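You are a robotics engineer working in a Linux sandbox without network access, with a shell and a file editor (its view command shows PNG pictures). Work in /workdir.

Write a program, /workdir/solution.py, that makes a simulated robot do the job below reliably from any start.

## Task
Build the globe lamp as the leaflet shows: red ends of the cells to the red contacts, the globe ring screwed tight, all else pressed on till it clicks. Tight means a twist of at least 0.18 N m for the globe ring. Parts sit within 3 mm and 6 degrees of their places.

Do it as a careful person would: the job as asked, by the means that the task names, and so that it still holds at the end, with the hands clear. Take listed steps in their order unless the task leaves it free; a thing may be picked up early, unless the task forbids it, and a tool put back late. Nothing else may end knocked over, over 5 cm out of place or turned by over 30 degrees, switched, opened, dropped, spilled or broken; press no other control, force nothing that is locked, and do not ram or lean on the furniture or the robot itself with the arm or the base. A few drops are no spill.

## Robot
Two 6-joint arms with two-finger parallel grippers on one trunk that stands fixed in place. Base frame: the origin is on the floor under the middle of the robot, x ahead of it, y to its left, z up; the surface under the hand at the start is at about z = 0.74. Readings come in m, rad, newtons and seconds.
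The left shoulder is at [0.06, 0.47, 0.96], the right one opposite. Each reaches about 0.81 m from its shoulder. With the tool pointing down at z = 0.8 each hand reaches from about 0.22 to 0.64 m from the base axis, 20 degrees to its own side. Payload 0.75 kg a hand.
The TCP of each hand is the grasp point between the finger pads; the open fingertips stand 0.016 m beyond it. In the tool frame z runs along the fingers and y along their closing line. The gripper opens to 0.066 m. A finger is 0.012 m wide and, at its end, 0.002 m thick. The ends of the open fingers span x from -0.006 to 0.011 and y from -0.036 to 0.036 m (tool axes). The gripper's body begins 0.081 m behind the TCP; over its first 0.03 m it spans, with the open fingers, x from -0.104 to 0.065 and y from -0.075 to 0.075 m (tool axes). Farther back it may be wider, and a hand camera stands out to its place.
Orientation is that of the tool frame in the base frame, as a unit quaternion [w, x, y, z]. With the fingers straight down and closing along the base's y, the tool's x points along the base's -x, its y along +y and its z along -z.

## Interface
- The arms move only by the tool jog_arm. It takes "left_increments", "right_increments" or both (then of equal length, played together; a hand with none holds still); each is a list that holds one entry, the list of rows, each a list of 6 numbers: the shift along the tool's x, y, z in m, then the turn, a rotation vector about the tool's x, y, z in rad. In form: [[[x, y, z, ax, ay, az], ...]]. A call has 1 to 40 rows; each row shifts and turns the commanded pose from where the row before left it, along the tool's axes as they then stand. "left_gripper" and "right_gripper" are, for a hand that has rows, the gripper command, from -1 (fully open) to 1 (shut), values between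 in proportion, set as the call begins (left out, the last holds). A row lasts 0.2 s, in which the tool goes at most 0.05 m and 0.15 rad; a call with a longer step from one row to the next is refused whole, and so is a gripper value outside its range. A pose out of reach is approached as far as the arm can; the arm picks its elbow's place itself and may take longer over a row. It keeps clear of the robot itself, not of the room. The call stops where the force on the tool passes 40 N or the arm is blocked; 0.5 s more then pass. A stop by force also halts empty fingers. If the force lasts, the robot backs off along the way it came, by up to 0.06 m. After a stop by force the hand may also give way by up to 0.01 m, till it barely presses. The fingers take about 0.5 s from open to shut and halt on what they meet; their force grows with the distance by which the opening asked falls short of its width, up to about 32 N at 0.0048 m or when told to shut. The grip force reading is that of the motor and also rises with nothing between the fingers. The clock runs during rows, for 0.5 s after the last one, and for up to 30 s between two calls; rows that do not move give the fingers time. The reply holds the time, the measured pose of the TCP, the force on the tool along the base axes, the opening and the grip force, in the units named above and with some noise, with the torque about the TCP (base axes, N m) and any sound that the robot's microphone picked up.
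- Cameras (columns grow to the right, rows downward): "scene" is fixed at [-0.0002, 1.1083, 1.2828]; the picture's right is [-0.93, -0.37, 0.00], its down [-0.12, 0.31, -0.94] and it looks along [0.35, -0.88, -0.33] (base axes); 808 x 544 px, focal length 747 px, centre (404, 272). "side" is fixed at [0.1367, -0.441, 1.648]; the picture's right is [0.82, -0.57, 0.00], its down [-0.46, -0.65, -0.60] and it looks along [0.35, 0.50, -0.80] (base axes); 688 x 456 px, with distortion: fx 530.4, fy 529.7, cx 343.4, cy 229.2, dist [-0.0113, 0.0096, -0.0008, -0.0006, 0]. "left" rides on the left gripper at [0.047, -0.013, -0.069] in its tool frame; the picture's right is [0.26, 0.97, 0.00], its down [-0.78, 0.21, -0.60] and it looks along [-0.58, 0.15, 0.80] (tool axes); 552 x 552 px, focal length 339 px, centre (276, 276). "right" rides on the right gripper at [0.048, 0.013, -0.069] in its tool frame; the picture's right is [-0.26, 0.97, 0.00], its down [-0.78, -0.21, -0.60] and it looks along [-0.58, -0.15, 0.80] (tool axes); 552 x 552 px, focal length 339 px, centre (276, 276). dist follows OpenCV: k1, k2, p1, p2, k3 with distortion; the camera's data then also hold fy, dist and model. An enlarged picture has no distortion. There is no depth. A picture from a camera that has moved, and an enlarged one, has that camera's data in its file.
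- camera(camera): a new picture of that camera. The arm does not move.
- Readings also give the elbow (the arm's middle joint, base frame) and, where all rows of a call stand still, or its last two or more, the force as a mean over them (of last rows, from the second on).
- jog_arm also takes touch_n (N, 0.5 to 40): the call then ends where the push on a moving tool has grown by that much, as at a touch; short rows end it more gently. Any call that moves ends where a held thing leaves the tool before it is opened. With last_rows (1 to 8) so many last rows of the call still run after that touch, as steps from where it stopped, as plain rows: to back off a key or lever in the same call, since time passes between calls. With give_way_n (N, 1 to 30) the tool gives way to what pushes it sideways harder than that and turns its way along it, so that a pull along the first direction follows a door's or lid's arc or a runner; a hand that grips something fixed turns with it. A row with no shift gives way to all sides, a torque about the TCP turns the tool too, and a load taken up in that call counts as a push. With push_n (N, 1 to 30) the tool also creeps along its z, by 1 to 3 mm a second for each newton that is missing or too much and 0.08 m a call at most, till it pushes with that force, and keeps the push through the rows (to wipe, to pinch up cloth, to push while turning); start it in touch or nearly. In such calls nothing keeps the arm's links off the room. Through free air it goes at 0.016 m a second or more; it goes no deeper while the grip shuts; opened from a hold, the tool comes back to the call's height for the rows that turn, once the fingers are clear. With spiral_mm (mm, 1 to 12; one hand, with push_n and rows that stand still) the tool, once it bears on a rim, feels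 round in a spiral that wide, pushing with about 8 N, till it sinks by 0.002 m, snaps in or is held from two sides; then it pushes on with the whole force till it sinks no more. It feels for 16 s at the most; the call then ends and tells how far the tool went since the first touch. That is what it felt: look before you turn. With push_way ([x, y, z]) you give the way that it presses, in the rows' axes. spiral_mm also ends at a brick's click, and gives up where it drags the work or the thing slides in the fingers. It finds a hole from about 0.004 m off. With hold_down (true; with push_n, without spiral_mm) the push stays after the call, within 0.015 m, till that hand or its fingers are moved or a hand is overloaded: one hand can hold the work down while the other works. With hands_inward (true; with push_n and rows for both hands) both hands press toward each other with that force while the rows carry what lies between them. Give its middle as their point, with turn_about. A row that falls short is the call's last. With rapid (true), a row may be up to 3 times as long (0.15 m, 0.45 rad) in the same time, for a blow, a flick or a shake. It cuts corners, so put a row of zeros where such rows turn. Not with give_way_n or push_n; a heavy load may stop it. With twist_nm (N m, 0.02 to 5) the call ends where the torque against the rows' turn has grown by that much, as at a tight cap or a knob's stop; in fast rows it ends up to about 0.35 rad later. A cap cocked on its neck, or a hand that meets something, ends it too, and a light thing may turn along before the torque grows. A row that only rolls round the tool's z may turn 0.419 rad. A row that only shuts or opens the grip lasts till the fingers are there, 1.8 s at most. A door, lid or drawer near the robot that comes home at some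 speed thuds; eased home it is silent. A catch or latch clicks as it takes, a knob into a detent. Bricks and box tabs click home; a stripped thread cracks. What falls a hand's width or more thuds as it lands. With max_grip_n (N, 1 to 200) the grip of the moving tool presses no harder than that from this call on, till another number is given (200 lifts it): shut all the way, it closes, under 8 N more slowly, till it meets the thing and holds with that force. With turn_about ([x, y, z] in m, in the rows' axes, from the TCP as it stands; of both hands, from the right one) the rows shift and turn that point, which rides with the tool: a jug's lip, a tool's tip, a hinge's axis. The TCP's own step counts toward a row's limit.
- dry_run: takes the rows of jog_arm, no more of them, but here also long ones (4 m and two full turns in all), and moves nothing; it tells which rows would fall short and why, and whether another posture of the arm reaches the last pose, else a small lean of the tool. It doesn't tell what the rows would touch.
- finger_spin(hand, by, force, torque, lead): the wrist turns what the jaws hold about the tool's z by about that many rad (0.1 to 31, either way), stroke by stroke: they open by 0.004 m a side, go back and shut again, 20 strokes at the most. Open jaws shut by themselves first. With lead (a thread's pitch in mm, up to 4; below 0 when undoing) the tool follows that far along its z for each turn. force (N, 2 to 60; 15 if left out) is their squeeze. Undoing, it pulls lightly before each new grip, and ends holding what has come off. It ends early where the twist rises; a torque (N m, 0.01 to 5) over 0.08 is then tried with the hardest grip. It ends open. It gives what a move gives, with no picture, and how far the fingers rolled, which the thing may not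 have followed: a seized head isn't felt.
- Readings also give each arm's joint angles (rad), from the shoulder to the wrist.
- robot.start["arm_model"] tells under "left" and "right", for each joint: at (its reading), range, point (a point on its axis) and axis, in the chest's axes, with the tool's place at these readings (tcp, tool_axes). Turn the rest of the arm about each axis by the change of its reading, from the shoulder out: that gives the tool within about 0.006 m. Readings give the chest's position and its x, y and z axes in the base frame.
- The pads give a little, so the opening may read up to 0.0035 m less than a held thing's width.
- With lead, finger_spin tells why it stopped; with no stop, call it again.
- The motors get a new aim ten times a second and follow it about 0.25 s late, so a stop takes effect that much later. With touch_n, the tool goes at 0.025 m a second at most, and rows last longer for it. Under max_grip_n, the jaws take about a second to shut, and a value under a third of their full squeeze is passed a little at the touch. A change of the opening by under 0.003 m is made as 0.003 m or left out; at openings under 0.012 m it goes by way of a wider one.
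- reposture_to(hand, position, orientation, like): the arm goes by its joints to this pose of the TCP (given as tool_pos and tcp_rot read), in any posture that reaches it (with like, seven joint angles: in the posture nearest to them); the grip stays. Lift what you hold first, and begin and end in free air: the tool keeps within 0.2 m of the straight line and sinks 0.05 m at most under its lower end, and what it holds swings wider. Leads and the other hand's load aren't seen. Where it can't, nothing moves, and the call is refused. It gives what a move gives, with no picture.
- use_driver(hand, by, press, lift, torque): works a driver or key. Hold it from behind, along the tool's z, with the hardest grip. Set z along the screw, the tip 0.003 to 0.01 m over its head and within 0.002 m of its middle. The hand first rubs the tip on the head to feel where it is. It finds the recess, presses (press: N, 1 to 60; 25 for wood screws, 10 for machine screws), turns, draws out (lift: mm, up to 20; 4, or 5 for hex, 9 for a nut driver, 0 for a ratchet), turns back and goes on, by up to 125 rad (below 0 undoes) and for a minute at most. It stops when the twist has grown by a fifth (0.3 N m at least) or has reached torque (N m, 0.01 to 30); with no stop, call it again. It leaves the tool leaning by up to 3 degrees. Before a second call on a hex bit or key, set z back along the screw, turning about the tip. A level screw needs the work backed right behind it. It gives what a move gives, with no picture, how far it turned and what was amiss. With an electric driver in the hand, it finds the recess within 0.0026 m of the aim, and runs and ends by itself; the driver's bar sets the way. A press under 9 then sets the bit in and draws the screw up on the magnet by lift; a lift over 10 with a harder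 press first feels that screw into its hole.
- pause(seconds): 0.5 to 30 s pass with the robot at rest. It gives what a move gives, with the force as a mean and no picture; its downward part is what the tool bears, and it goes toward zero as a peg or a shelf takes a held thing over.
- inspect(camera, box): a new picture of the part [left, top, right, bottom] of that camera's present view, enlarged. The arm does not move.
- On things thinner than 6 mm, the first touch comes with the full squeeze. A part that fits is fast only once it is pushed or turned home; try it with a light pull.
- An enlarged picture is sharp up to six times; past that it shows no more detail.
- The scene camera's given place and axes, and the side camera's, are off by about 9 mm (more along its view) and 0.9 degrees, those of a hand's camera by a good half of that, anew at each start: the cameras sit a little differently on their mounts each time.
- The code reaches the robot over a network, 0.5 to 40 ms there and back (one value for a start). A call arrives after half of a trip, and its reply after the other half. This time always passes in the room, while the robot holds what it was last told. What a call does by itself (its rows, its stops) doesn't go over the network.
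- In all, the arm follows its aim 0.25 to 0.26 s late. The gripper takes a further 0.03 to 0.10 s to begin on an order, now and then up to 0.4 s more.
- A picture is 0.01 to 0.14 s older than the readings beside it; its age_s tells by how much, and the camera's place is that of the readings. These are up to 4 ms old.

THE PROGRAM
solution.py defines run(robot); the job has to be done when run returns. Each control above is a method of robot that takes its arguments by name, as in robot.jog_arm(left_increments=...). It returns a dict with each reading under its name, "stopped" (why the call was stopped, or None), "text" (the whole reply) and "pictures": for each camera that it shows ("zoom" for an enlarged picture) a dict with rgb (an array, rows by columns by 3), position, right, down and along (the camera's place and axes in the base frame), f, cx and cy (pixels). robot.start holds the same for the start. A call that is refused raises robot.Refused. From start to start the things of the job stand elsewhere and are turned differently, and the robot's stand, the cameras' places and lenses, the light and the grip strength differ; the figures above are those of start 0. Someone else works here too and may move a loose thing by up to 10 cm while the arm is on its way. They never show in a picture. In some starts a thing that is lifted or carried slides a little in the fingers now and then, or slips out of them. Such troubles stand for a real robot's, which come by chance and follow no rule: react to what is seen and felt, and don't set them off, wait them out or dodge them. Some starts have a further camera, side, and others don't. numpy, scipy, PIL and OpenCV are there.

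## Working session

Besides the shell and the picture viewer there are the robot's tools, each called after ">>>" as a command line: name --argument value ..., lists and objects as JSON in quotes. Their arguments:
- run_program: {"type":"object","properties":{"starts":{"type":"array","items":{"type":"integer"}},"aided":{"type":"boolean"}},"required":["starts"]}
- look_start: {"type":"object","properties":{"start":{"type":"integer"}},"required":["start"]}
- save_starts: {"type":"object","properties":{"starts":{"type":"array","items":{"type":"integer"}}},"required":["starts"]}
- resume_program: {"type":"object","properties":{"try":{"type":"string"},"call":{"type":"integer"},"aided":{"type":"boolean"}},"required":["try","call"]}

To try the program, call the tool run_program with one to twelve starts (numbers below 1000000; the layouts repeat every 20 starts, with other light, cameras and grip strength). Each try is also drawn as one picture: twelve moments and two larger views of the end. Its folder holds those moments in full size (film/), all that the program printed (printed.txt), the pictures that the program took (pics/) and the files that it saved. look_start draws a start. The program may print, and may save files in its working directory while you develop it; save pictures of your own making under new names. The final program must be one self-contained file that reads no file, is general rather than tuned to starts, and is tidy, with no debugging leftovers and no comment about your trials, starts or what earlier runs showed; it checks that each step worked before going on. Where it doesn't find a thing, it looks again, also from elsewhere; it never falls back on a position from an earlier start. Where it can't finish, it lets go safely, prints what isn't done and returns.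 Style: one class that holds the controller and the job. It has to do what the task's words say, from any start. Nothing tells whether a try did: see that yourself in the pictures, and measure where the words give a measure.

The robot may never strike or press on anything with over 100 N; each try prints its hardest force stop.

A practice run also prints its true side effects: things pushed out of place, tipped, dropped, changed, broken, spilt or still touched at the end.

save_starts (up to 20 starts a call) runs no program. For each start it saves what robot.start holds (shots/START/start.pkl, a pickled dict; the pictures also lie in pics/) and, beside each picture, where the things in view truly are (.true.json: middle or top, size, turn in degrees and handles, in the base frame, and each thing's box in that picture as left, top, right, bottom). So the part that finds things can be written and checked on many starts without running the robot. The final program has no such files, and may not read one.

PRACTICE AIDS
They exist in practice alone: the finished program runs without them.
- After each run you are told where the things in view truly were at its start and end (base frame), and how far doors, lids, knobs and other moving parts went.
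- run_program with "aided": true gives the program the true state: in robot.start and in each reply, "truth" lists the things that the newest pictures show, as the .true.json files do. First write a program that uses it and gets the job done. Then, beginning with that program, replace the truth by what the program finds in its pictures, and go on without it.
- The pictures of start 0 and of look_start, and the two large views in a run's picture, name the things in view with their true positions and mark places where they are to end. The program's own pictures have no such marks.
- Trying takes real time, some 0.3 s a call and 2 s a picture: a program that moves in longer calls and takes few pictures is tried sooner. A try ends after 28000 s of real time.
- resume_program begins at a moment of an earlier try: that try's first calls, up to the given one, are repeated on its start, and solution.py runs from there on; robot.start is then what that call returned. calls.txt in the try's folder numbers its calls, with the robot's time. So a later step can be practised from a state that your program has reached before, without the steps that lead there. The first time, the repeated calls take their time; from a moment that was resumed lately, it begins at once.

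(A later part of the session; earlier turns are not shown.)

View /workdir/dev/a.jpg

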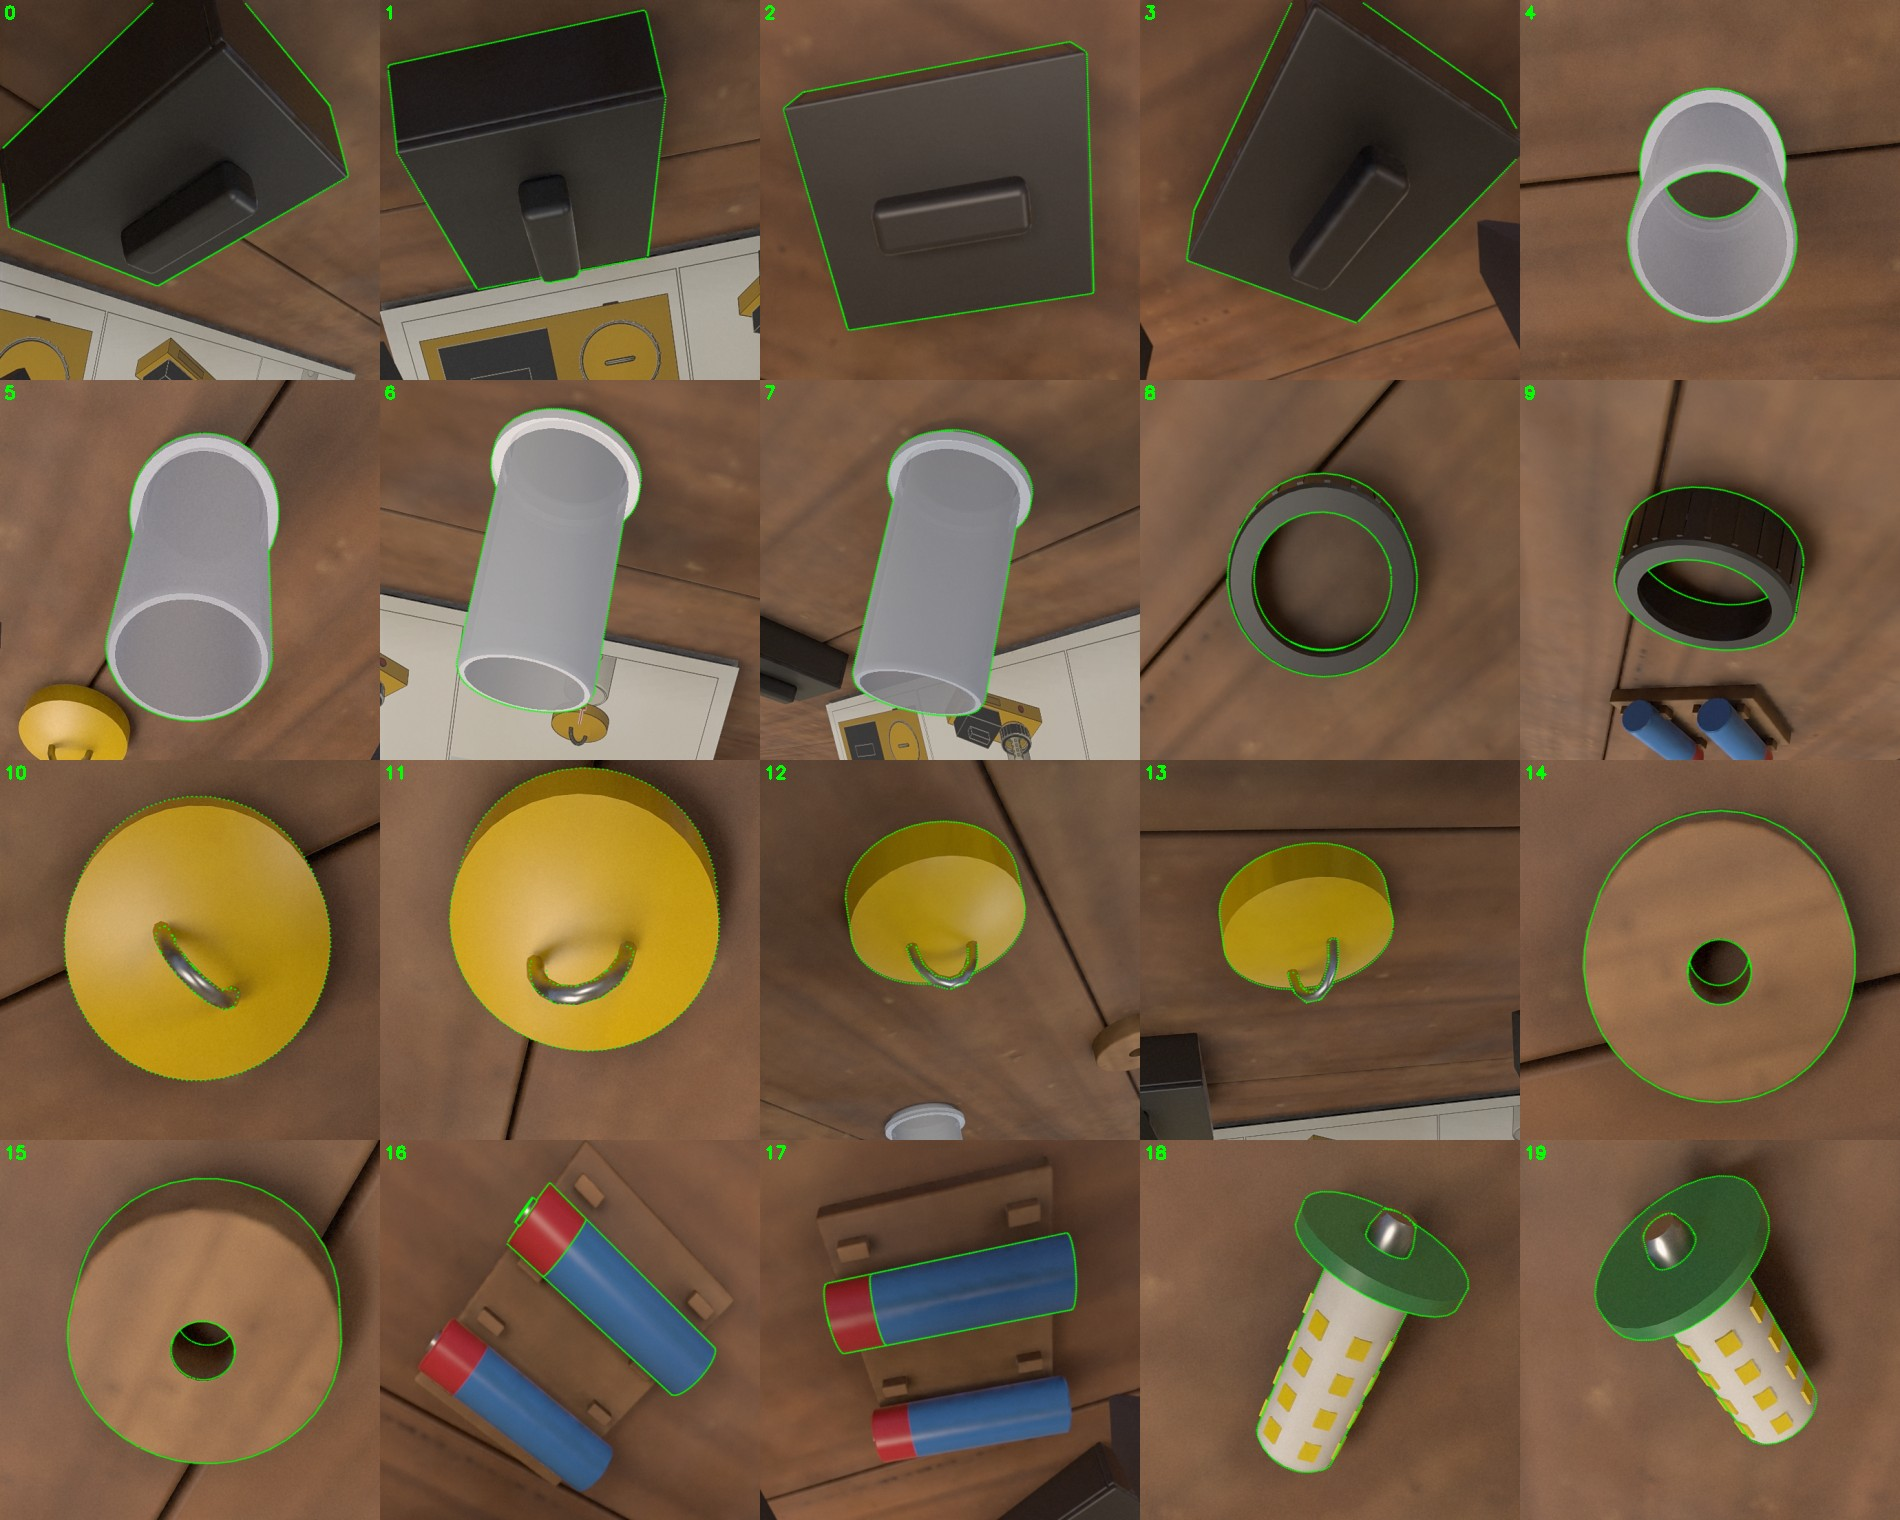

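```bash
cd /workdir && ls -la . src dev runs && wc -l src/* dev/*.py && cat src/a_geom.py
```

```text
.:
total 36
drwxr-xr-x  8 agent agent 4096 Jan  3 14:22 .
drwxr-xr-x 22 root  root  4096 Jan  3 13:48 ..
drwxr-xr-x  4 agent agent 4096 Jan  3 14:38 dev
drwxr-xr-x  2 agent agent 4096 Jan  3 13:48 pics
drwxr-xr-x  8 agent agent 4096 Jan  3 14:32 runs
drwxr-xr-x 22 agent agent 4096 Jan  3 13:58 shots
-rw-r--r--  1 agent agent 1738 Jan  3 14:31 solution.py
drwxr-xr-x  2 agent agent 4096 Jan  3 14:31 src
drwxr-xr-x  3 agent agent 4096 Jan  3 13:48 start0

dev:
total 10008
drwxr-xr-x 4 agent agent    4096 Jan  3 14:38 .
drwxr-xr-x 8 agent agent    4096 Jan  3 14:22 ..
drwxr-xr-x 2 agent agent    4096 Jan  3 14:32 __pycache__
-rw-r--r-- 1 agent agent  431125 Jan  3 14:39 a.jpg
-rw-r--r-- 1 agent agent   67929 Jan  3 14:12 a.png
-rw-r--r-- 1 agent agent  156932 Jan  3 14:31 b.jpg
-rw-r--r-- 1 agent agent 4110279 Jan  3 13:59 b.png
-rw-r--r-- 1 agent agent    2088 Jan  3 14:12 ba.py
-rw-r--r-- 1 agent agent    2955 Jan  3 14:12 ba2.py
drwxr-xr-x 2 agent agent    4096 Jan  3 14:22 cache
-rw-r--r-- 1 agent agent    1134 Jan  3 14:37 f_base.py
-rw-r--r-- 1 agent agent    3270 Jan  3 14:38 f_rest.py
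-rw-r--r-- 1 agent agent    2338 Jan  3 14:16 fitk.py
-rw-r--r-- 1 agent agent    2619 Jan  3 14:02 kin.py
-rw-r--r-- 1 agent agent   28689 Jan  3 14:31 lamp0.py
-rw-r--r-- 1 agent agent  555892 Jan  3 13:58 m_left0.jpg
-rw-r--r-- 1 agent agent  606619 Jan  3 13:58 m_left1.jpg
-rw-r--r-- 1 agent agent  579911 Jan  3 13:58 m_right0.jpg
-rw-r--r-- 1 agent agent  569350 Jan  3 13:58 m_right1.jpg
-rw-r--r-- 1 agent agent  810704 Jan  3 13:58 m_scene0.jpg
-rw-r--r-- 1 agent agent  804227 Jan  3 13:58 m_scene1.jpg
-rw-r--r-- 1 agent agent  708560 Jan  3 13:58 m_side0.jpg
-rw-r--r-- 1 agent agent  707230 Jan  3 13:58 m_side1.jpg
-rw-r--r-- 1 agent agent     561 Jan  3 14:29 mont.py
-rw-r--r-- 1 agent agent    2837 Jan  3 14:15 o16.txt
-rw-r--r-- 1 agent agent    3145 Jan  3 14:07 sfm.py
-rw-r--r-- 1 agent agent    2381 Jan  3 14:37 shapefit.py
-rw-r--r-- 1 agent agent     621 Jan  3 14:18 stiff.py
-rw-r--r-- 1 agent agent     433 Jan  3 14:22 t1.py
-rw-r--r-- 1 agent agent    1674 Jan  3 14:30 tri.py
-rw-r--r-- 1 agent agent    1136 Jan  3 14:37 tri2.py
-rw-r--r-- 1 agent agent     123 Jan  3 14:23 util.py
-rw-r--r-- 1 agent agent     763 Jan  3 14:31 vis.py

runs:
total 32
drwxr-xr-x 8 agent agent 4096 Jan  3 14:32 .
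drwxr-xr-x 8 agent agent 4096 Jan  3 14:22 ..
drwxr-xr-x 4 agent agent 4096 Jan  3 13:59 002_start11
drwxr-xr-x 4 agent agent 4096 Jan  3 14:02 003_start11
drwxr-xr-x 4 agent agent 4096 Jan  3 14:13 004_start11
drwxr-xr-x 4 agent agent 4096 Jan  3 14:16 004_start16
drwxr-xr-x 4 agent agent 4096 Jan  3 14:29 005_start7
drwxr-xr-x 4 agent agent 4096 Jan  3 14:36 006_start3

src:
total 44
drwxr-xr-x 2 agent agent  4096 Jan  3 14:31 .
drwxr-xr-x 8 agent agent  4096 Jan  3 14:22 ..
-rw-r--r-- 1 agent agent  5670 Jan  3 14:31 a_geom.py
-rw-r--r-- 1 agent agent  8103 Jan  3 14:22 b_calib.py
-rw-r--r-- 1 agent agent 10163 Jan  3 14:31 c_mesh.py
-rw-r--r-- 1 agent agent  4753 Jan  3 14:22 t_ctl0.py
  170 src/a_geom.py
  169 src/b_calib.py
  198 src/c_mesh.py
   96 src/t_ctl0.py
   37 dev/ba.py
   55 dev/ba2.py
   16 dev/f_base.py
   38 dev/f_rest.py
   39 dev/fitk.py
   60 dev/kin.py
  633 dev/lamp0.py
    9 dev/mont.py
   63 dev/sfm.py
   37 dev/shapefit.py
   13 dev/stiff.py
   11 dev/t1.py
   31 dev/tri.py
   20 dev/tri2.py
    3 dev/util.py
   14 dev/vis.py
 1712 total
"""Builds the globe lamp with two arms, guided by the hand cameras."""
from types import SimpleNamespace

import cv2
import numpy as np
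from scipy.spatial import ConvexHull
from scipy.spatial.transform import Rotation

MM = 0.001
TABLE = 0.74
X, Y, Z = np.eye(3)
JOINTS = [0, 1, 3, 4, 5, 6]


# ---------------------------------------------------------------- poses

def unit(v):
    return v / (np.linalg.norm(v, axis=-1, keepdims=True) + 1e-12)


def rot(vector):
    return Rotation.from_rotvec(vector).as_matrix()


def rotvec(matrix):
    return Rotation.from_matrix(matrix[:3, :3]).as_rotvec()


def pose(position=(0, 0, 0), turn=(0, 0, 0)):
    """A 4 x 4 pose from a position and a rotation vector or matrix."""
    T = np.eye(4)
    T[:3, 3] = position
    T[:3, :3] = rot(turn) if np.ndim(turn) == 1 else Rotation.from_matrix(turn).as_matrix()
    return T


def inv(T):
    return np.linalg.inv(T)


def apply(T, points):
    return np.asarray(points) @ T[:3, :3].T + T[:3, 3]


def nudged(T, twist):
    """T shifted by twist[:3] and turned about its own origin by twist[3:], in base axes."""
    return pose(T[:3, 3] + twist[:3], rot(twist[3:]) @ T[:3, :3])


def gap(A, B):
    """The twist that takes B to A."""
    return np.r_[A[:3, 3] - B[:3, 3], rotvec(A[:3, :3] @ B[:3, :3].T)]


def raised(T, height):
    return pose(Z * height) @ T


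def heading(T):
    return np.arctan2(T[1, 0], T[0, 0])


def flat(x, y, yaw=0.0, z=TABLE):
    return pose((x, y, z), Z * yaw)


def downward(position, yaw, lean=0.0, towards=0.0):
    """A tool pose whose camera looks along yaw and whose fingers lean towards a direction."""
    leaning = rot(lean * np.array([np.sin(towards), -np.cos(towards), 0]))
    return pose(position, leaning @ rot(Z * yaw) @ np.diag([-1.0, 1, -1]))


def wrap(angle):
    return (angle + np.pi) % (2 * np.pi) - np.pi


def cauchy(error, scale):
    return 1 / (1 + (error / scale) ** 2)


# ---------------------------------------------------------------- arm kinematics
# An arm's errors: mount shift (3), mount tilt (2), joint offsets (6), sag of four joints (4),
# camera shift (3) and camera turn (3).

ERROR_SPREAD = np.r_[0.004, 0.004, 0.008, [0.008] * 2, [0.012] * 3, [0.06] * 3, [0.003] * 4,
                     [0.006] * 3, [0.007] * 3]


def chain(arm, q):
    """The nominal tool pose at joint angles q, with each joint's axis and a point on it."""
    turns = Rotation.from_rotvec(arm.axes * (q - arm.at)[:, None]).as_matrix()
    R, t = np.eye(3), np.zeros(3)
    axes, points = np.empty((6, 3)), np.empty((6, 3))
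    for i in range(6):
        axes[i], points[i] = R @ arm.axes[i], R @ arm.points[i] + t
        R = R @ turns[i]
        t = points[i] - R @ arm.points[i]
    T = np.eye(4)
    T[:3, :3], T[:3, 3] = R, t
    return T @ arm.tool_at, axes, points


def twists(axes, points, at):
    """How a frame at the given place moves for a turn about each axis (one column each)."""
    return np.vstack([np.cross(axes, at - points).T, axes.T])


def weight_torques(T, axes, points):
    """Rough torques of the arm's own weight on its second to fifth joint."""
    masses = np.array([(points[1] + points[2]) / 2, (points[2] + points[4]) / 2, (points[4] + T[:3, 3]) / 2])
    levers = [(masses[first:] - points[j]).sum(0) for j, first in ((1, 0), (2, 1), (3, 2), (4, 2))]
    return (axes[1:5] * np.cross(levers, -7.5 * Z)).sum(1)


def true_chain(arm, q):
    """As chain, but where the arm really is when its joints read q."""
    e = arm.errors
    sag = np.r_[0, e[11:15] * weight_torques(*chain(arm, q)), 0]
    T, axes, points = chain(arm, q + e[5:11] + sag)
    mount = pose(arm.shoulder + e[:3], np.r_[e[3:5], 0]) @ pose(-arm.shoulder)
    return mount @ T, axes @ mount[:3, :3].T, apply(mount, points)


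def camera_mount(arm):
    return nudged(arm.mount, arm.errors[15:])


def camera_model(arm, q):
    """The hand camera's true pose at q and its derivative by the arm's errors."""
    T, axes, points = true_chain(arm, q)
    C = T @ camera_mount(arm)
    joints = twists(axes, points, C[:3, 3])
    return C, np.hstack([np.eye(6, 3), twists(np.eye(2, 3), arm.shoulder, C[:3, 3]), joints,
                         joints[:, 1:5] * weight_torques(T, axes, points), np.kron(np.eye(2), T[:3, :3])])


def solve_joints(arm, T, q, model=true_chain):
    """Joint angles near q that put the tool at T, or None."""
    q = np.array(q, float)
    for _ in range(40):
        now, axes, points = model(arm, q)
        error = gap(T, now)
        if np.abs(error).max() < 2e-6:
            return q
        J = twists(axes, points, now[:3, 3])
        step = np.linalg.solve(J.T @ J + 1e-7 * np.eye(6), J.T @ error)
        q += step / max(1, np.abs(step).max() / 0.4)
    return None


def wrist_distance(arm, T):
    return np.linalg.norm(apply(T, -arm.hand_length * Z) - arm.shoulder)


def joints_for(arm, T):
    """The elbow-up joint angles that put the tool at T, or None where it is out of reach."""
    if not 0.17 < wrist_distance(arm, T) < 0.602:
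        return None
    wrist = apply(T, -arm.hand_length * Z) - arm.shoulder
    bearing = np.arctan2(wrist[1], wrist[0])
    bend = 2 * np.arccos(np.linalg.norm(wrist) / 0.607)
    rise = np.arcsin(wrist[2] / np.linalg.norm(wrist))
    spin = wrap(np.arctan2(-T[1, 1], T[0, 1]) * -1 - np.pi / 2 - bearing)
    guess = [-arm.side * bearing, np.pi / 2 - rise - bend / 2, bend, 0, 1.2, arm.side * spin]
    q = solve_joints(arm, T, guess)
    if q is None:
        return None
    q[5] = wrap(q[5])
    fits = np.all((q > arm.range[:, 0] + 0.1) & (q < arm.range[:, 1] - 0.1))
    return q if fits and q[2] > 0.2 and q[4] > 0.25 and abs(q[3]) < 1.6 else None
```

```bash
cd /workdir && cat src/b_calib.py
```

```text
# ---------------------------------------------------------------- pictures
# A view holds a picture (rgb), its intrinsics (K), its camera pose (C), its arm and that arm's joints.

MAP_CORNER, MAP_STEP, MAP_SHAPE = np.array([0.1, -0.75]), 1.0 * MM, (800, 1500)


def project(view, points):
    """Pixels and depths of points of the base frame."""
    local = (np.asarray(points) - view.C[:3, 3]) @ view.C[:3, :3]
    depth = local[..., 2]
    return local[..., :2] / np.maximum(depth, 1e-3)[..., None] * view.K[0, 0] + view.K[:2, 2], depth


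def rays(view, pixels):
    local = (np.asarray(pixels, float) - view.K[:2, 2]) / view.K[0, 0]
    return local @ view.C[:3, :2].T + view.C[:3, 2]


def on_plane(view, pixels, z=TABLE):
    d = rays(view, pixels)
    return view.C[:3, 3] + d * (z - view.C[2, 3]) / d[..., 2:]


def map_points(step=1, z=TABLE):
    rows, cols = np.mgrid[:MAP_SHAPE[0]:step, :MAP_SHAPE[1]:step] * MAP_STEP
    return np.dstack([rows + MAP_CORNER[0], cols + MAP_CORNER[1], np.full(rows.shape, z)])


def map_to_picture(view, z=TABLE, step=1):
    """The homography from a map of the plane at height z (rows along x) to a view's picture."""
    x, y, height = np.r_[MAP_CORNER, z] - view.C[:3, 3]
    s = MAP_STEP * step
    return view.K @ view.C[:3, :3].T @ np.array([[0, s, x], [s, 0, y], [0, 0, height]])


def to_map(view, image, z=TABLE, step=1):
    """An image of the view's size as seen from straight above on the plane at height z."""
    H = map_to_picture(view, z, step)
    shape = (MAP_SHAPE[0] // step, MAP_SHAPE[1] // step)
    out = cv2.warpPerspective(image, H, shape[::-1], flags=cv2.INTER_LINEAR | cv2.WARP_INVERSE_MAP)
    out[H[2, 0] * np.arange(shape[1]) + H[2, 1] * np.arange(shape[0])[:, None] + H[2, 2] < 0.02] = 0
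    return out


def steep(view, limit):
    """Which pixels look down within a limit (the cosine to the vertical)."""
    rows, cols = np.indices(view.rgb.shape[:2])
    return unit(rays(view, np.dstack([cols, rows])))[..., 2] < -limit


def table_colour(views):
    """The commonest lit colour straight under the cameras."""
    seen = np.vstack([v.rgb[:140:4, ::4].reshape(-1, 3) for v in views]).astype(float)
    return np.median(seen[seen.max(1) > 60], axis=0)


def table_mask(view, colour):
    ratio = np.log((cv2.GaussianBlur(view.rgb, (0, 0), 1.5) + 4.0) / (colour + 4))
    like = (np.ptp(ratio, axis=2) < 0.3) & (np.abs(ratio.mean(2)) < 0.8)
    closed = cv2.morphologyEx(like.astype(np.uint8), cv2.MORPH_CLOSE, np.ones((9, 9), np.uint8))
    return cv2.erode(closed, np.ones((7, 7), np.uint8)) & steep(view, 0.43)


def grain(view, mask):
    """The table's grain on the map, and where it is valid."""
    valid = (to_map(view, mask.astype(np.float32)) > 0.99).astype(np.float32)
    grey = to_map(view, np.log(cv2.GaussianBlur(view.rgb.sum(2, dtype=np.float32), (0, 0), 0.7) + 30)) * valid
    fine, coarse = (cv2.GaussianBlur(grey, (0, 0), s) / (cv2.GaussianBlur(valid, (0, 0), s) + 1e-6) for s in (0.9, 8))
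    return np.clip(128 + 950 * (fine - coarse) * valid, 0, 255).astype(np.uint8), valid.astype(np.uint8)


def map_pixels(view, spots):
    return cv2.perspectiveTransform(np.asarray(spots, float)[None], map_to_picture(view))[0]


def rough_matches(views, grains):
    """Pixel pairs of the same spots of the table, for camera poses that are still degrees off."""
    sift, matcher, found, pairs = cv2.SIFT_create(1200, contrastThreshold=0.02), cv2.BFMatcher(), [], []
    for image, valid in grains:
        keys = {k.pt: cv2.KeyPoint(*k.pt, k.size, 0, k.response, k.octave)
                for k in sift.detect(image, cv2.erode(valid, np.ones((11, 11), np.uint8)))}
        keys, descriptors = sift.compute(image, list(keys.values()))
        found.append((np.array([k.pt for k in keys]), descriptors))
    for i, (a, first) in enumerate(found):
        for j, (b, second) in enumerate(found[:i]):
            if min(len(a), len(b)) < 20:
                continue
            good = np.array([(m.queryIdx, m.trainIdx) for m, other in matcher.knnMatch(first, second, 2)
                             if m.distance < 0.8 * other.distance
                             and np.abs(a[m.queryIdx] - b[m.trainIdx]).max() * MAP_STEP < 0.1])
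            if len(good) >= 12:
                _, agree = cv2.findHomography(a[good[:, 0]], b[good[:, 1]], cv2.RANSAC, 1.5)
                good = good[agree[:, 0] > 0]
            if len(good) >= 12:
                pairs.append((i, j, map_pixels(views[i], a[good[:, 0]]), map_pixels(views[j], b[good[:, 1]])))
    return pairs


def fine_matches(views, grains):
    """Many exact pixel pairs, for camera poses that are nearly right."""
    inner = [cv2.erode(valid, np.ones((31, 31), np.uint8))[::16, ::16] > 0 for _, valid in grains]
    pairs = []
    for i in range(len(views)):
        for j in range(i):
            a = np.argwhere(inner[i] & inner[j])[:, ::-1].astype(np.float32) * 16
            if len(a) < 6:
                continue
            b, ok, error = cv2.calcOpticalFlowPyrLK(grains[i][0], grains[j][0], a, None, winSize=(29, 29), maxLevel=0)
            good = (ok[:, 0] > 0) & (np.abs(a - b).max(1) < 4) & (error[:, 0] <= np.percentile(error, 85))
            if good.sum() >= 5:
                pairs.append((i, j, map_pixels(views[i], a[good]), map_pixels(views[j], b[good])))
    return pairs


def ground_shift(view, pixels):
    """Where pixels lie on the table, and how that moves with the camera."""
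    points = on_plane(view, pixels)
    d = points - view.C[:3, 3]
    slide = np.concatenate([np.broadcast_to(np.eye(2), (len(d), 2, 2)), -d[:, :2, None] / d[:, 2:, None]], 2)
    return points[:, :2], np.concatenate([slide, np.cross(d[:, None], slide)], 2)


def adjust(arms, views, pairs, scales):
    """Finds the arms' errors and the views' poses that make the matches agree; gives the median miss."""
    count, size = 6 * len(views), len(ERROR_SPREAD)
    own = {arm.name: count + size * k + np.arange(size) for k, arm in enumerate(arms)}
    stray = 1 / np.repeat([0.3 * MM, 0.0012], 3)
    misses = [np.array([np.inf])]
    for scale in scales:
        H, g, misses = np.zeros((count + size * len(arms),) * 2), np.zeros(count + size * len(arms)), misses[:1]

        def add(index, J, residual):
            H[np.ix_(index, index)] += J.T @ J
            g[index] += J.T @ residual

        for i, j, a, b in pairs:
            (first, Ja), (second, Jb) = ground_shift(views[i], a), ground_shift(views[j], b)
            residual, J = first - second, np.concatenate([Ja, -Jb], 2)
            heights = views[i].C[2, 3] + views[j].C[2, 3] - 2 * TABLE
            J[:, :, [2, 8]] -= residual[:, :, None] / heights
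            misses.append(np.linalg.norm(residual, axis=1))
            spread = scale * heights / 0.5
            weight = np.sqrt(cauchy(misses[-1], spread)) / (2 * spread)
            add(np.r_[6 * i:6 * i + 6, 6 * j:6 * j + 6], (J * weight[:, None, None]).reshape(-1, 12),
                (residual * weight[:, None]).ravel())
        for i, view in enumerate(views):
            C, J = camera_model(view.arm, view.q)
            add(np.r_[6 * i:6 * i + 6, own[view.arm.name]], np.hstack([np.eye(6), -J]) * stray[:, None],
                gap(view.C, C) * stray)
        for arm in arms:
            add(own[arm.name], np.diag(1 / ERROR_SPREAD), arm.errors / ERROR_SPREAD)
        step = -np.linalg.solve(H, g)
        for i, view in enumerate(views):
            view.C = nudged(view.C, step[6 * i:6 * i + 6])
        for arm in arms:
            arm.errors = arm.errors + step[own[arm.name]]
    return np.median(np.concatenate(misses))


def calibrate(arms, views):
    """Learns the arms' errors from the table's grain; gives the median miss of the matches."""
    colour = table_colour(views)
    masks = [table_mask(view, colour) for view in views]
    for match, scales in ((rough_matches, np.geomspace(30, 0.6, 10)), (fine_matches, np.geomspace(1, 0.35, 5))):
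        pairs = match(views, [grain(view, mask) for view, mask in zip(views, masks)])
        miss = adjust(arms, views, pairs, scales * MM)
    return miss
```

```bash
cd /workdir && cat src/c_mesh.py src/t_ctl0.py
```

```text
# ---------------------------------------------------------------- shapes (sizes in mm)

WOOD, YELLOW, BLACK, WHITE, BLUE, RED, GREEN, PALE_WOOD, STEEL, FINGER = range(10)
PALETTE = np.array([(115, 70, 45), (185, 135, 10), (36, 33, 31), (165, 160, 162), (35, 75, 130), (145, 20, 25),
                    (30, 72, 30), (140, 90, 52), (80, 72, 65), (24, 22, 22)], np.float32)


def lathe(profile, sides=40):
    """A solid of revolution about z; profile rows (radius, z, colour) run anticlockwise round its section."""
    profile = np.array(profile, float)
    angle = np.arange(sides) * 2 * np.pi / sides
    points = np.dstack([np.outer(profile[:, 0], np.cos(angle)), np.outer(profile[:, 0], np.sin(angle)),
                        np.outer(profile[:, 1], np.ones(sides))]).reshape(-1, 3)
    a = np.arange(len(points))
    b = a - a % sides + (a + 1) % sides
    c, d = (a + sides) % len(points), (b + sides) % len(points)
    return points, np.vstack([np.c_[a, b, d], np.c_[a, d, c]]), np.tile(np.repeat(profile[:, 2], sides), 2)


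def hull(points, colour):
    solid = ConvexHull(points)
    faces, corners = solid.simplices.copy(), solid.points[solid.simplices]
    inward = (np.cross(corners[:, 1] - corners[:, 0], corners[:, 2] - corners[:, 0]) * solid.equations[:, :3]).sum(1) < 0
    faces[inward] = faces[inward, ::-1]
    return solid.points, faces, np.full(len(faces), colour)


def block(centre, size, colour, radius=0.0):
    """A box whose edges are rounded by the radius."""
    signs = np.array([(x, y, z) for x in (-1, 1) for y in (-1, 1) for z in (-1, 1)])
    bulge = unit(np.abs(signs[1:] + 1)) * radius if radius else np.zeros((1, 3))
    return hull((signs[:, None] * (np.array(size) / 2 - radius + bulge)).reshape(-1, 3) + centre, colour)


def moved(solid, T):
    return (apply(T, solid[0]),) + solid[1:]


def shape(*solids):
    """A mesh in metres, with each edge's two ends and two faces."""
    offsets = np.cumsum([0] + [len(solid[0]) for solid in solids])
    points = np.vstack([solid[0] for solid in solids]) * MM
    faces = np.vstack([solid[1] + offset for solid, offset in zip(solids, offsets)])
    ends = np.sort(np.dstack([faces, np.roll(faces, 1, 1)]).reshape(-1, 2), axis=1)
    order = np.lexsort(ends.T).reshape(-1, 2)
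    return SimpleNamespace(points=points, faces=faces, colours=np.concatenate([s[2] for s in solids]).astype(int),
                           ends=ends[order[:, 0]], sides=order // 3)


def finger_solids(side):
    blade = [(-2, 0, 15.6), (9, 0, 15.6), (-2, 2.2, 15.6), (9, 2.2, 15.6), (-17, 4, -27), (-17, 14, -27),
             (21, 5, -39), (22.5, 25, -39)]
    root = [(-17, 4, -27), (-17, 14, -27), (-37, 9, -81), (-37, 42, -81), (21, 5, -37), (22, 30, -37),
            (28, 5, -46), (28, 42, -46), (32, 9, -81), (32, 42, -81)]
    return [hull(np.array(points) * (1, side, 1), FINGER) for points in (blade, root)]


FINGERS = {side: shape(*finger_solids(side)) for side in (1, -1)}


# ---------------------------------------------------------------- fitting shapes to pictures
# A scene is a list of (shape, pose).

def tones(rgb):
    """Two colour ratios and a brightness, on a log scale."""
    r, g, b = np.moveaxis(np.log(np.asarray(rgb, np.float32) + 14), -1, 0)
    return np.stack([r - g, 0.7 * (g - b), 0.2 * (r + g + b)], -1)


TONES = tones(PALETTE)


def fingers_of(view):
    tool = view.C @ inv(camera_mount(view.arm))
    return [(FINGERS[side], tool @ pose(Y * side * view.opening / 2)) for side in (1, -1)]


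def drawn(view, mesh, T):
    """A shape's pixels and depths, and which of its faces look at the camera."""
    pixels, depth = project(view, apply(T, mesh.points))
    a, b, c = pixels[mesh.faces].transpose(1, 0, 2)
    area = (b - a)[:, 0] * (c - a)[:, 1] - (b - a)[:, 1] * (c - a)[:, 0]
    return pixels, depth, area < -1e-6


def silhouette(view, scene):
    mask = np.zeros(view.rgb.shape[:2], np.uint8)
    for mesh, T in scene:
        pixels, depth, front = drawn(view, mesh, T)
        for face in mesh.faces[front & (depth[mesh.faces].max(1) > 0.002)]:
            cv2.fillConvexPoly(mask, np.round(pixels[face]).astype(np.int32), 1)
    return mask


def first_hits(view, scene, spots):
    """The colour and depth that the scene shows at each pixel; the table lies behind it all."""
    colours, nearness = np.full(len(spots), WOOD), np.full(len(spots), 1e-3)
    spots = np.c_[spots, np.ones(len(spots))]
    for mesh, T in scene:
        pixels, depth, front = drawn(view, mesh, T)
        corners = pixels[mesh.faces]
        front &= (depth[mesh.faces].min(1) > 0.002) & (corners.max(1) > spots[:, :2].min(0)).all(1)
        front &= (corners.min(1) < spots[:, :2].max(0)).all(1)
        if front.any():
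            share = spots @ inv(np.dstack([corners[front], np.ones((front.sum(), 3))]))
            near = (share / depth[mesh.faces[front]][:, None]).sum(2) * (share.min(2) > -1e-6)
            closer = near.max(0) > nearness
            colours[closer] = mesh.colours[front][near.argmax(0)][closer]
            nearness = np.maximum(nearness, near.max(0))
    return colours, 1 / nearness


def outline(view, mesh, T, others, count=260):
    """Points on a shape's visible colour edges, with the edges' normals and colour steps in the picture."""
    pixels, depth, front = drawn(view, mesh, T)
    facing, colours = front[mesh.sides], mesh.colours[mesh.sides]
    edges = mesh.ends[(facing[:, 0] != facing[:, 1]) | (facing[:, 0] & (colours[:, 0] != colours[:, 1]))]
    edges = edges[depth[edges].min(1) > 0.015]
    along = pixels[edges[:, 1]] - pixels[edges[:, 0]]
    length = np.r_[0, np.cumsum(np.linalg.norm(along, axis=1) + 1e-9)]
    index = np.interp(np.arange(0.5, length[-1], max(2.5, length[-1] / count / 2)), length, np.arange(len(length)))
    part, index = (index % 1)[:, None], index.astype(int)
    points = mesh.points[edges[index, 0]] * (1 - part) + mesh.points[edges[index, 1]] * part
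    normals = unit(along[index])[:, ::-1] * (1, -1)
    spots, depth = project(view, apply(T, points))
    keep = (spots > 4).all(1) & (spots < np.array(view.rgb.shape[1::-1]) - 5).all(1)
    points, normals, spots, depth = points[keep], normals[keep], spots[keep], depth[keep]
    if not len(points):
        return points, normals, points
    probes = np.vstack([spots + shift * normals for shift in (-1.6, 0, 1.6)])
    colours, nearest = (x.reshape(3, -1) for x in first_hits(view, [(mesh, T)] + list(others), probes))
    steps = TONES[colours[2]] - TONES[colours[0]]
    keep = (nearest[1] > depth - 1.5 * MM) & (np.linalg.norm(steps, axis=1) > 0.1)
    keep &= view.free[spots[:, 1].astype(int), spots[:, 0].astype(int)]
    return points[keep], normals[keep], steps[keep]


def edge_strengths(view, spots, normals, steps, offsets):
    """How much of the expected colour step the picture shows at each offset along each normal."""
    total = 0
    for sideways in (-1, 0, 1):
        line = (spots + sideways * normals[:, ::-1] * (1, -1))[:, None] + normals[:, None] * offsets[:, None]
        after, before = (cv2.remap(view.tones, (line + s * normals[:, None]).astype(np.float32), None,
                                   cv2.INTER_LINEAR, borderMode=cv2.BORDER_REPLICATE) for s in (1, -1))
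        total = total + ((after - before) * steps[:, None]).sum(2) / 3
    return np.maximum(total / (steps ** 2).sum(1)[:, None], 0)


def edge_terms(view, T, contour, blur):
    """For each outline point the way to the picture's edge (px), its weight, and its derivative by T."""
    points, normals, steps = contour
    world = apply(T, points)
    spots, depth = project(view, world)
    offsets = np.arange(-3 * blur - 2, 3 * blur + 2.1, 0.5)
    strength = edge_strengths(view, spots, normals, steps, offsets)
    before, middle, after = strength[:, :-2], strength[:, 1:-1], strength[:, 2:]
    peak = offsets[1:-1] + 0.25 * (before - after) / np.minimum(before - 2 * middle + after, -1e-6)
    vote = ((middle > before) & (middle >= after)) * np.minimum(middle / 0.35, 1) ** 2 * middle ** 0.5
    vote = vote * np.exp(-0.5 * (peak / blur) ** 2)
    slope = normals @ view.C[:3, :2].T * view.K[0, 0] - ((spots - view.K[:2, 2]) * normals).sum(1)[:, None] * view.C[:3, 2]
    slope /= depth[:, None]
    return ((vote * peak).sum(1) / (vote.sum(1) + 1e-9), vote.sum(1) / (vote.sum(1) + 0.08),
            np.c_[slope, np.cross(world - T[:3, 3], slope)])


def fit(views, mesh, T, spread, others=(), search=6 * MM):
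    """Moves a shape from pose T onto its edges in the views. The spread says how far it may go, as a
    6 x 6 factor of the covariance of its twist. Gives the pose and the share of the outline that was found."""
    guess, prior = T, inv(spread @ spread.T)
    sizes = [view.K[0, 0] / max(project(view, T[:3, 3])[1], 0.07) for view in views]
    found = np.zeros(0)
    for blur in np.geomspace(search, 0.2 * MM, 5):
        contours = [outline(view, mesh, T, others) for view in views]
        for _ in range(4):
            H, g, found = prior.copy(), prior @ gap(guess, T), np.zeros(0)
            for view, contour, size in zip(views, contours, sizes):
                if len(contour[0]) >= 10:
                    pixels = max(blur * size, 0.9)
                    way, weight, J = edge_terms(view, T, contour, pixels)
                    found = np.r_[found, weight > 0.5]
                    weight = weight * min(1, 60 / len(way)) / pixels ** 2
                    H, g = H + (J.T * weight) @ J, g + (J.T * weight) @ way
            T = nudged(T, np.linalg.solve(H, g))
    return T, found.mean() if len(found) >= 25 else 0.0


def free_to(shift, turn, axes=np.eye(3)):
    """A spread for fit: shifts (mm) along and turns (degrees) about the given axes."""
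    return np.kron(np.eye(2), axes) * np.r_[np.ones(3) * shift * MM, np.radians(np.ones(3) * turn)]


def prepare(view):
    """Adds a view's colour tones, balanced on the table's colour, and where the fingers leave it free."""
    view.tones = tones(cv2.GaussianBlur(view.rgb, (0, 0), 0.6) * (PALETTE[WOOD] / view.arm.table_colour))
    view.free = cv2.dilate(silhouette(view, fingers_of(view)), np.ones((9, 9), np.uint8)) == 0
    return view


SURVEY = [(0.27, 0.50, 1.00, 0, 0, 0), (0.40, 0.42, 0.95, 70, 15, -90), (0.46, 0.42, 0.91, -100, 20, 60),
          (0.50, 0.32, 0.98, -10, 5, 180), (0.28, 0.30, 0.90, 20, 18, 160), (0.45, 0.22, 0.89, -140, 25, -20),
          (0.27, 0.15, 1.02, 0, 8, 150), (0.46, 0.12, 0.97, 0, 8, -60), (0.36, 0.08, 0.89, 60, 22, -110),
          (0.29, 0.00, 0.95, -50, 0, 0), (0.49, 0.02, 0.90, -110, 33, -45), (0.36, 0.03, 0.90, -10, 15, 10)]
STILL = [0.0] * 6


class LampBuilder:
    def __init__(self, robot):
        self.robot = robot
        self.reply = robot.start
        self.arms = [self.new_arm("left", 1), self.new_arm("right", -1)]

    def new_arm(self, name, side):
        start = self.robot.start
        model, picture = start["arm_model"][name], start["pictures"][name]
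        chest = pose(start["chest position"], np.transpose(start["chest axes"]))
        arm = SimpleNamespace(name=name, side=side, at=np.take(model["at"], JOINTS),
                              range=np.take(model["range"], JOINTS, 0), errors=np.zeros(len(ERROR_SPREAD)),
                              axes=unit(np.take(model["axis"], JOINTS, 0)) @ chest[:3, :3].T,
                              points=apply(chest, np.take(model["point"], JOINTS, 0)),
                              tool_at=chest @ pose(model["tcp"], np.transpose(model["tool_axes"])))
        arm.shoulder = arm.points[1]
        arm.hand_length = np.linalg.norm(arm.tool_at[:3, 3] - arm.points[4])
        arm.mount = inv(arm.tool_at) @ self.read_camera(picture)
        arm.aim = arm.at.copy()
        return arm

    @staticmethod
    def read_camera(picture):
        return pose(picture["position"], np.transpose([picture[k] for k in ("right", "down", "along")]))

    def joints(self, arm):
        """The joint angles that best agree with the rounded readings of joints and tool."""
        q = np.take(self.reply[arm.name + "_joint angles"], JOINTS)
        w, x, y, z = self.reply[arm.name + "_tcp_rot"]
        read = pose(self.reply[arm.name + "_tool_pos"], Rotation.from_quat([x, y, z, w]).as_matrix())
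        T, axes, points = chain(arm, q)
        weight = np.repeat([4.0, 0.5], 3)
        J = twists(axes, points, T[:3, 3]) * weight[:, None]
        return q + np.linalg.solve(J.T @ J + np.eye(6), J.T @ (gap(read, T) * weight))

    def tool(self, arm):
        return true_chain(arm, self.joints(arm))[0]

    def look(self, arm, box=None):
        if box is None:
            picture = self.robot.camera(camera=arm.name)["pictures"][arm.name]
        else:
            picture = self.robot.inspect(camera=arm.name, box=box)["pictures"]["zoom"]
        q = solve_joints(arm, self.read_camera(picture) @ inv(arm.mount), self.joints(arm), chain)
        f = picture["f"]
        return SimpleNamespace(rgb=np.array(picture["rgb"]), arm=arm, q=q, C=camera_model(arm, q)[0],
                               K=np.array([[f, 0, picture["cx"] - 0.5], [0, f, picture["cy"] - 0.5], [0, 0, 1]]),
                               opening=self.reply[arm.name + "_opening"])

    def jog(self, arm, aim, step=0.04, still=1, **options):
        first, last = chain(arm, arm.aim)[0], chain(arm, aim)[0]
        count = int(np.ceil(max(np.linalg.norm(gap(last, first)[:3]) / step, np.abs(aim - arm.aim).max() / 0.1, 1e-6)))
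        while True:
            way = [pose(first[:3, 3] + t * (last - first)[:3, 3], chain(arm, arm.aim + t * (aim - arm.aim))[0][:3, :3])
                   for t in np.linspace(0, 1, count + 1)]
            steps = [inv(a) @ b for a, b in zip(way, way[1:])]
            rows = [np.r_[s[:3, 3], rotvec(s)] for s in steps]
            if max(np.linalg.norm(row[3:]) for row in rows) < 0.145:
                break
            count += 1
        rows = [row.tolist() for row in rows] + [STILL] * still
        for i in range(0, len(rows), 40):
            self.reply = self.robot.jog_arm(**{arm.name + "_increments": [rows[i:i + 40]]}, **options)
        arm.aim = aim
        if self.reply["stopped"]: print("STOP", self.reply["stopped"])

    def go(self, arm, T, **k):
        q = joints_for(arm, T)
        if q is None:
            print("unreachable", T[:3, 3]); return False
        self.jog(arm, q, **k)
        return True

    def park(self, arm):
        self.go(arm, downward((0.27, 0.5 * arm.side, 1.0), 0))

    def survey(self):
        views = []
        for arm in self.arms:
            self.park(arm)
        for arm in self.arms:
            for x, y, z, yaw, lean, towards in SURVEY:
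                yaw, lean, towards = np.radians([yaw * arm.side, lean, towards * arm.side])
                if self.go(arm, downward((x, y * arm.side, z), yaw, lean, towards)):
                    views.append(self.look(arm))
            self.park(arm)
        return views
```

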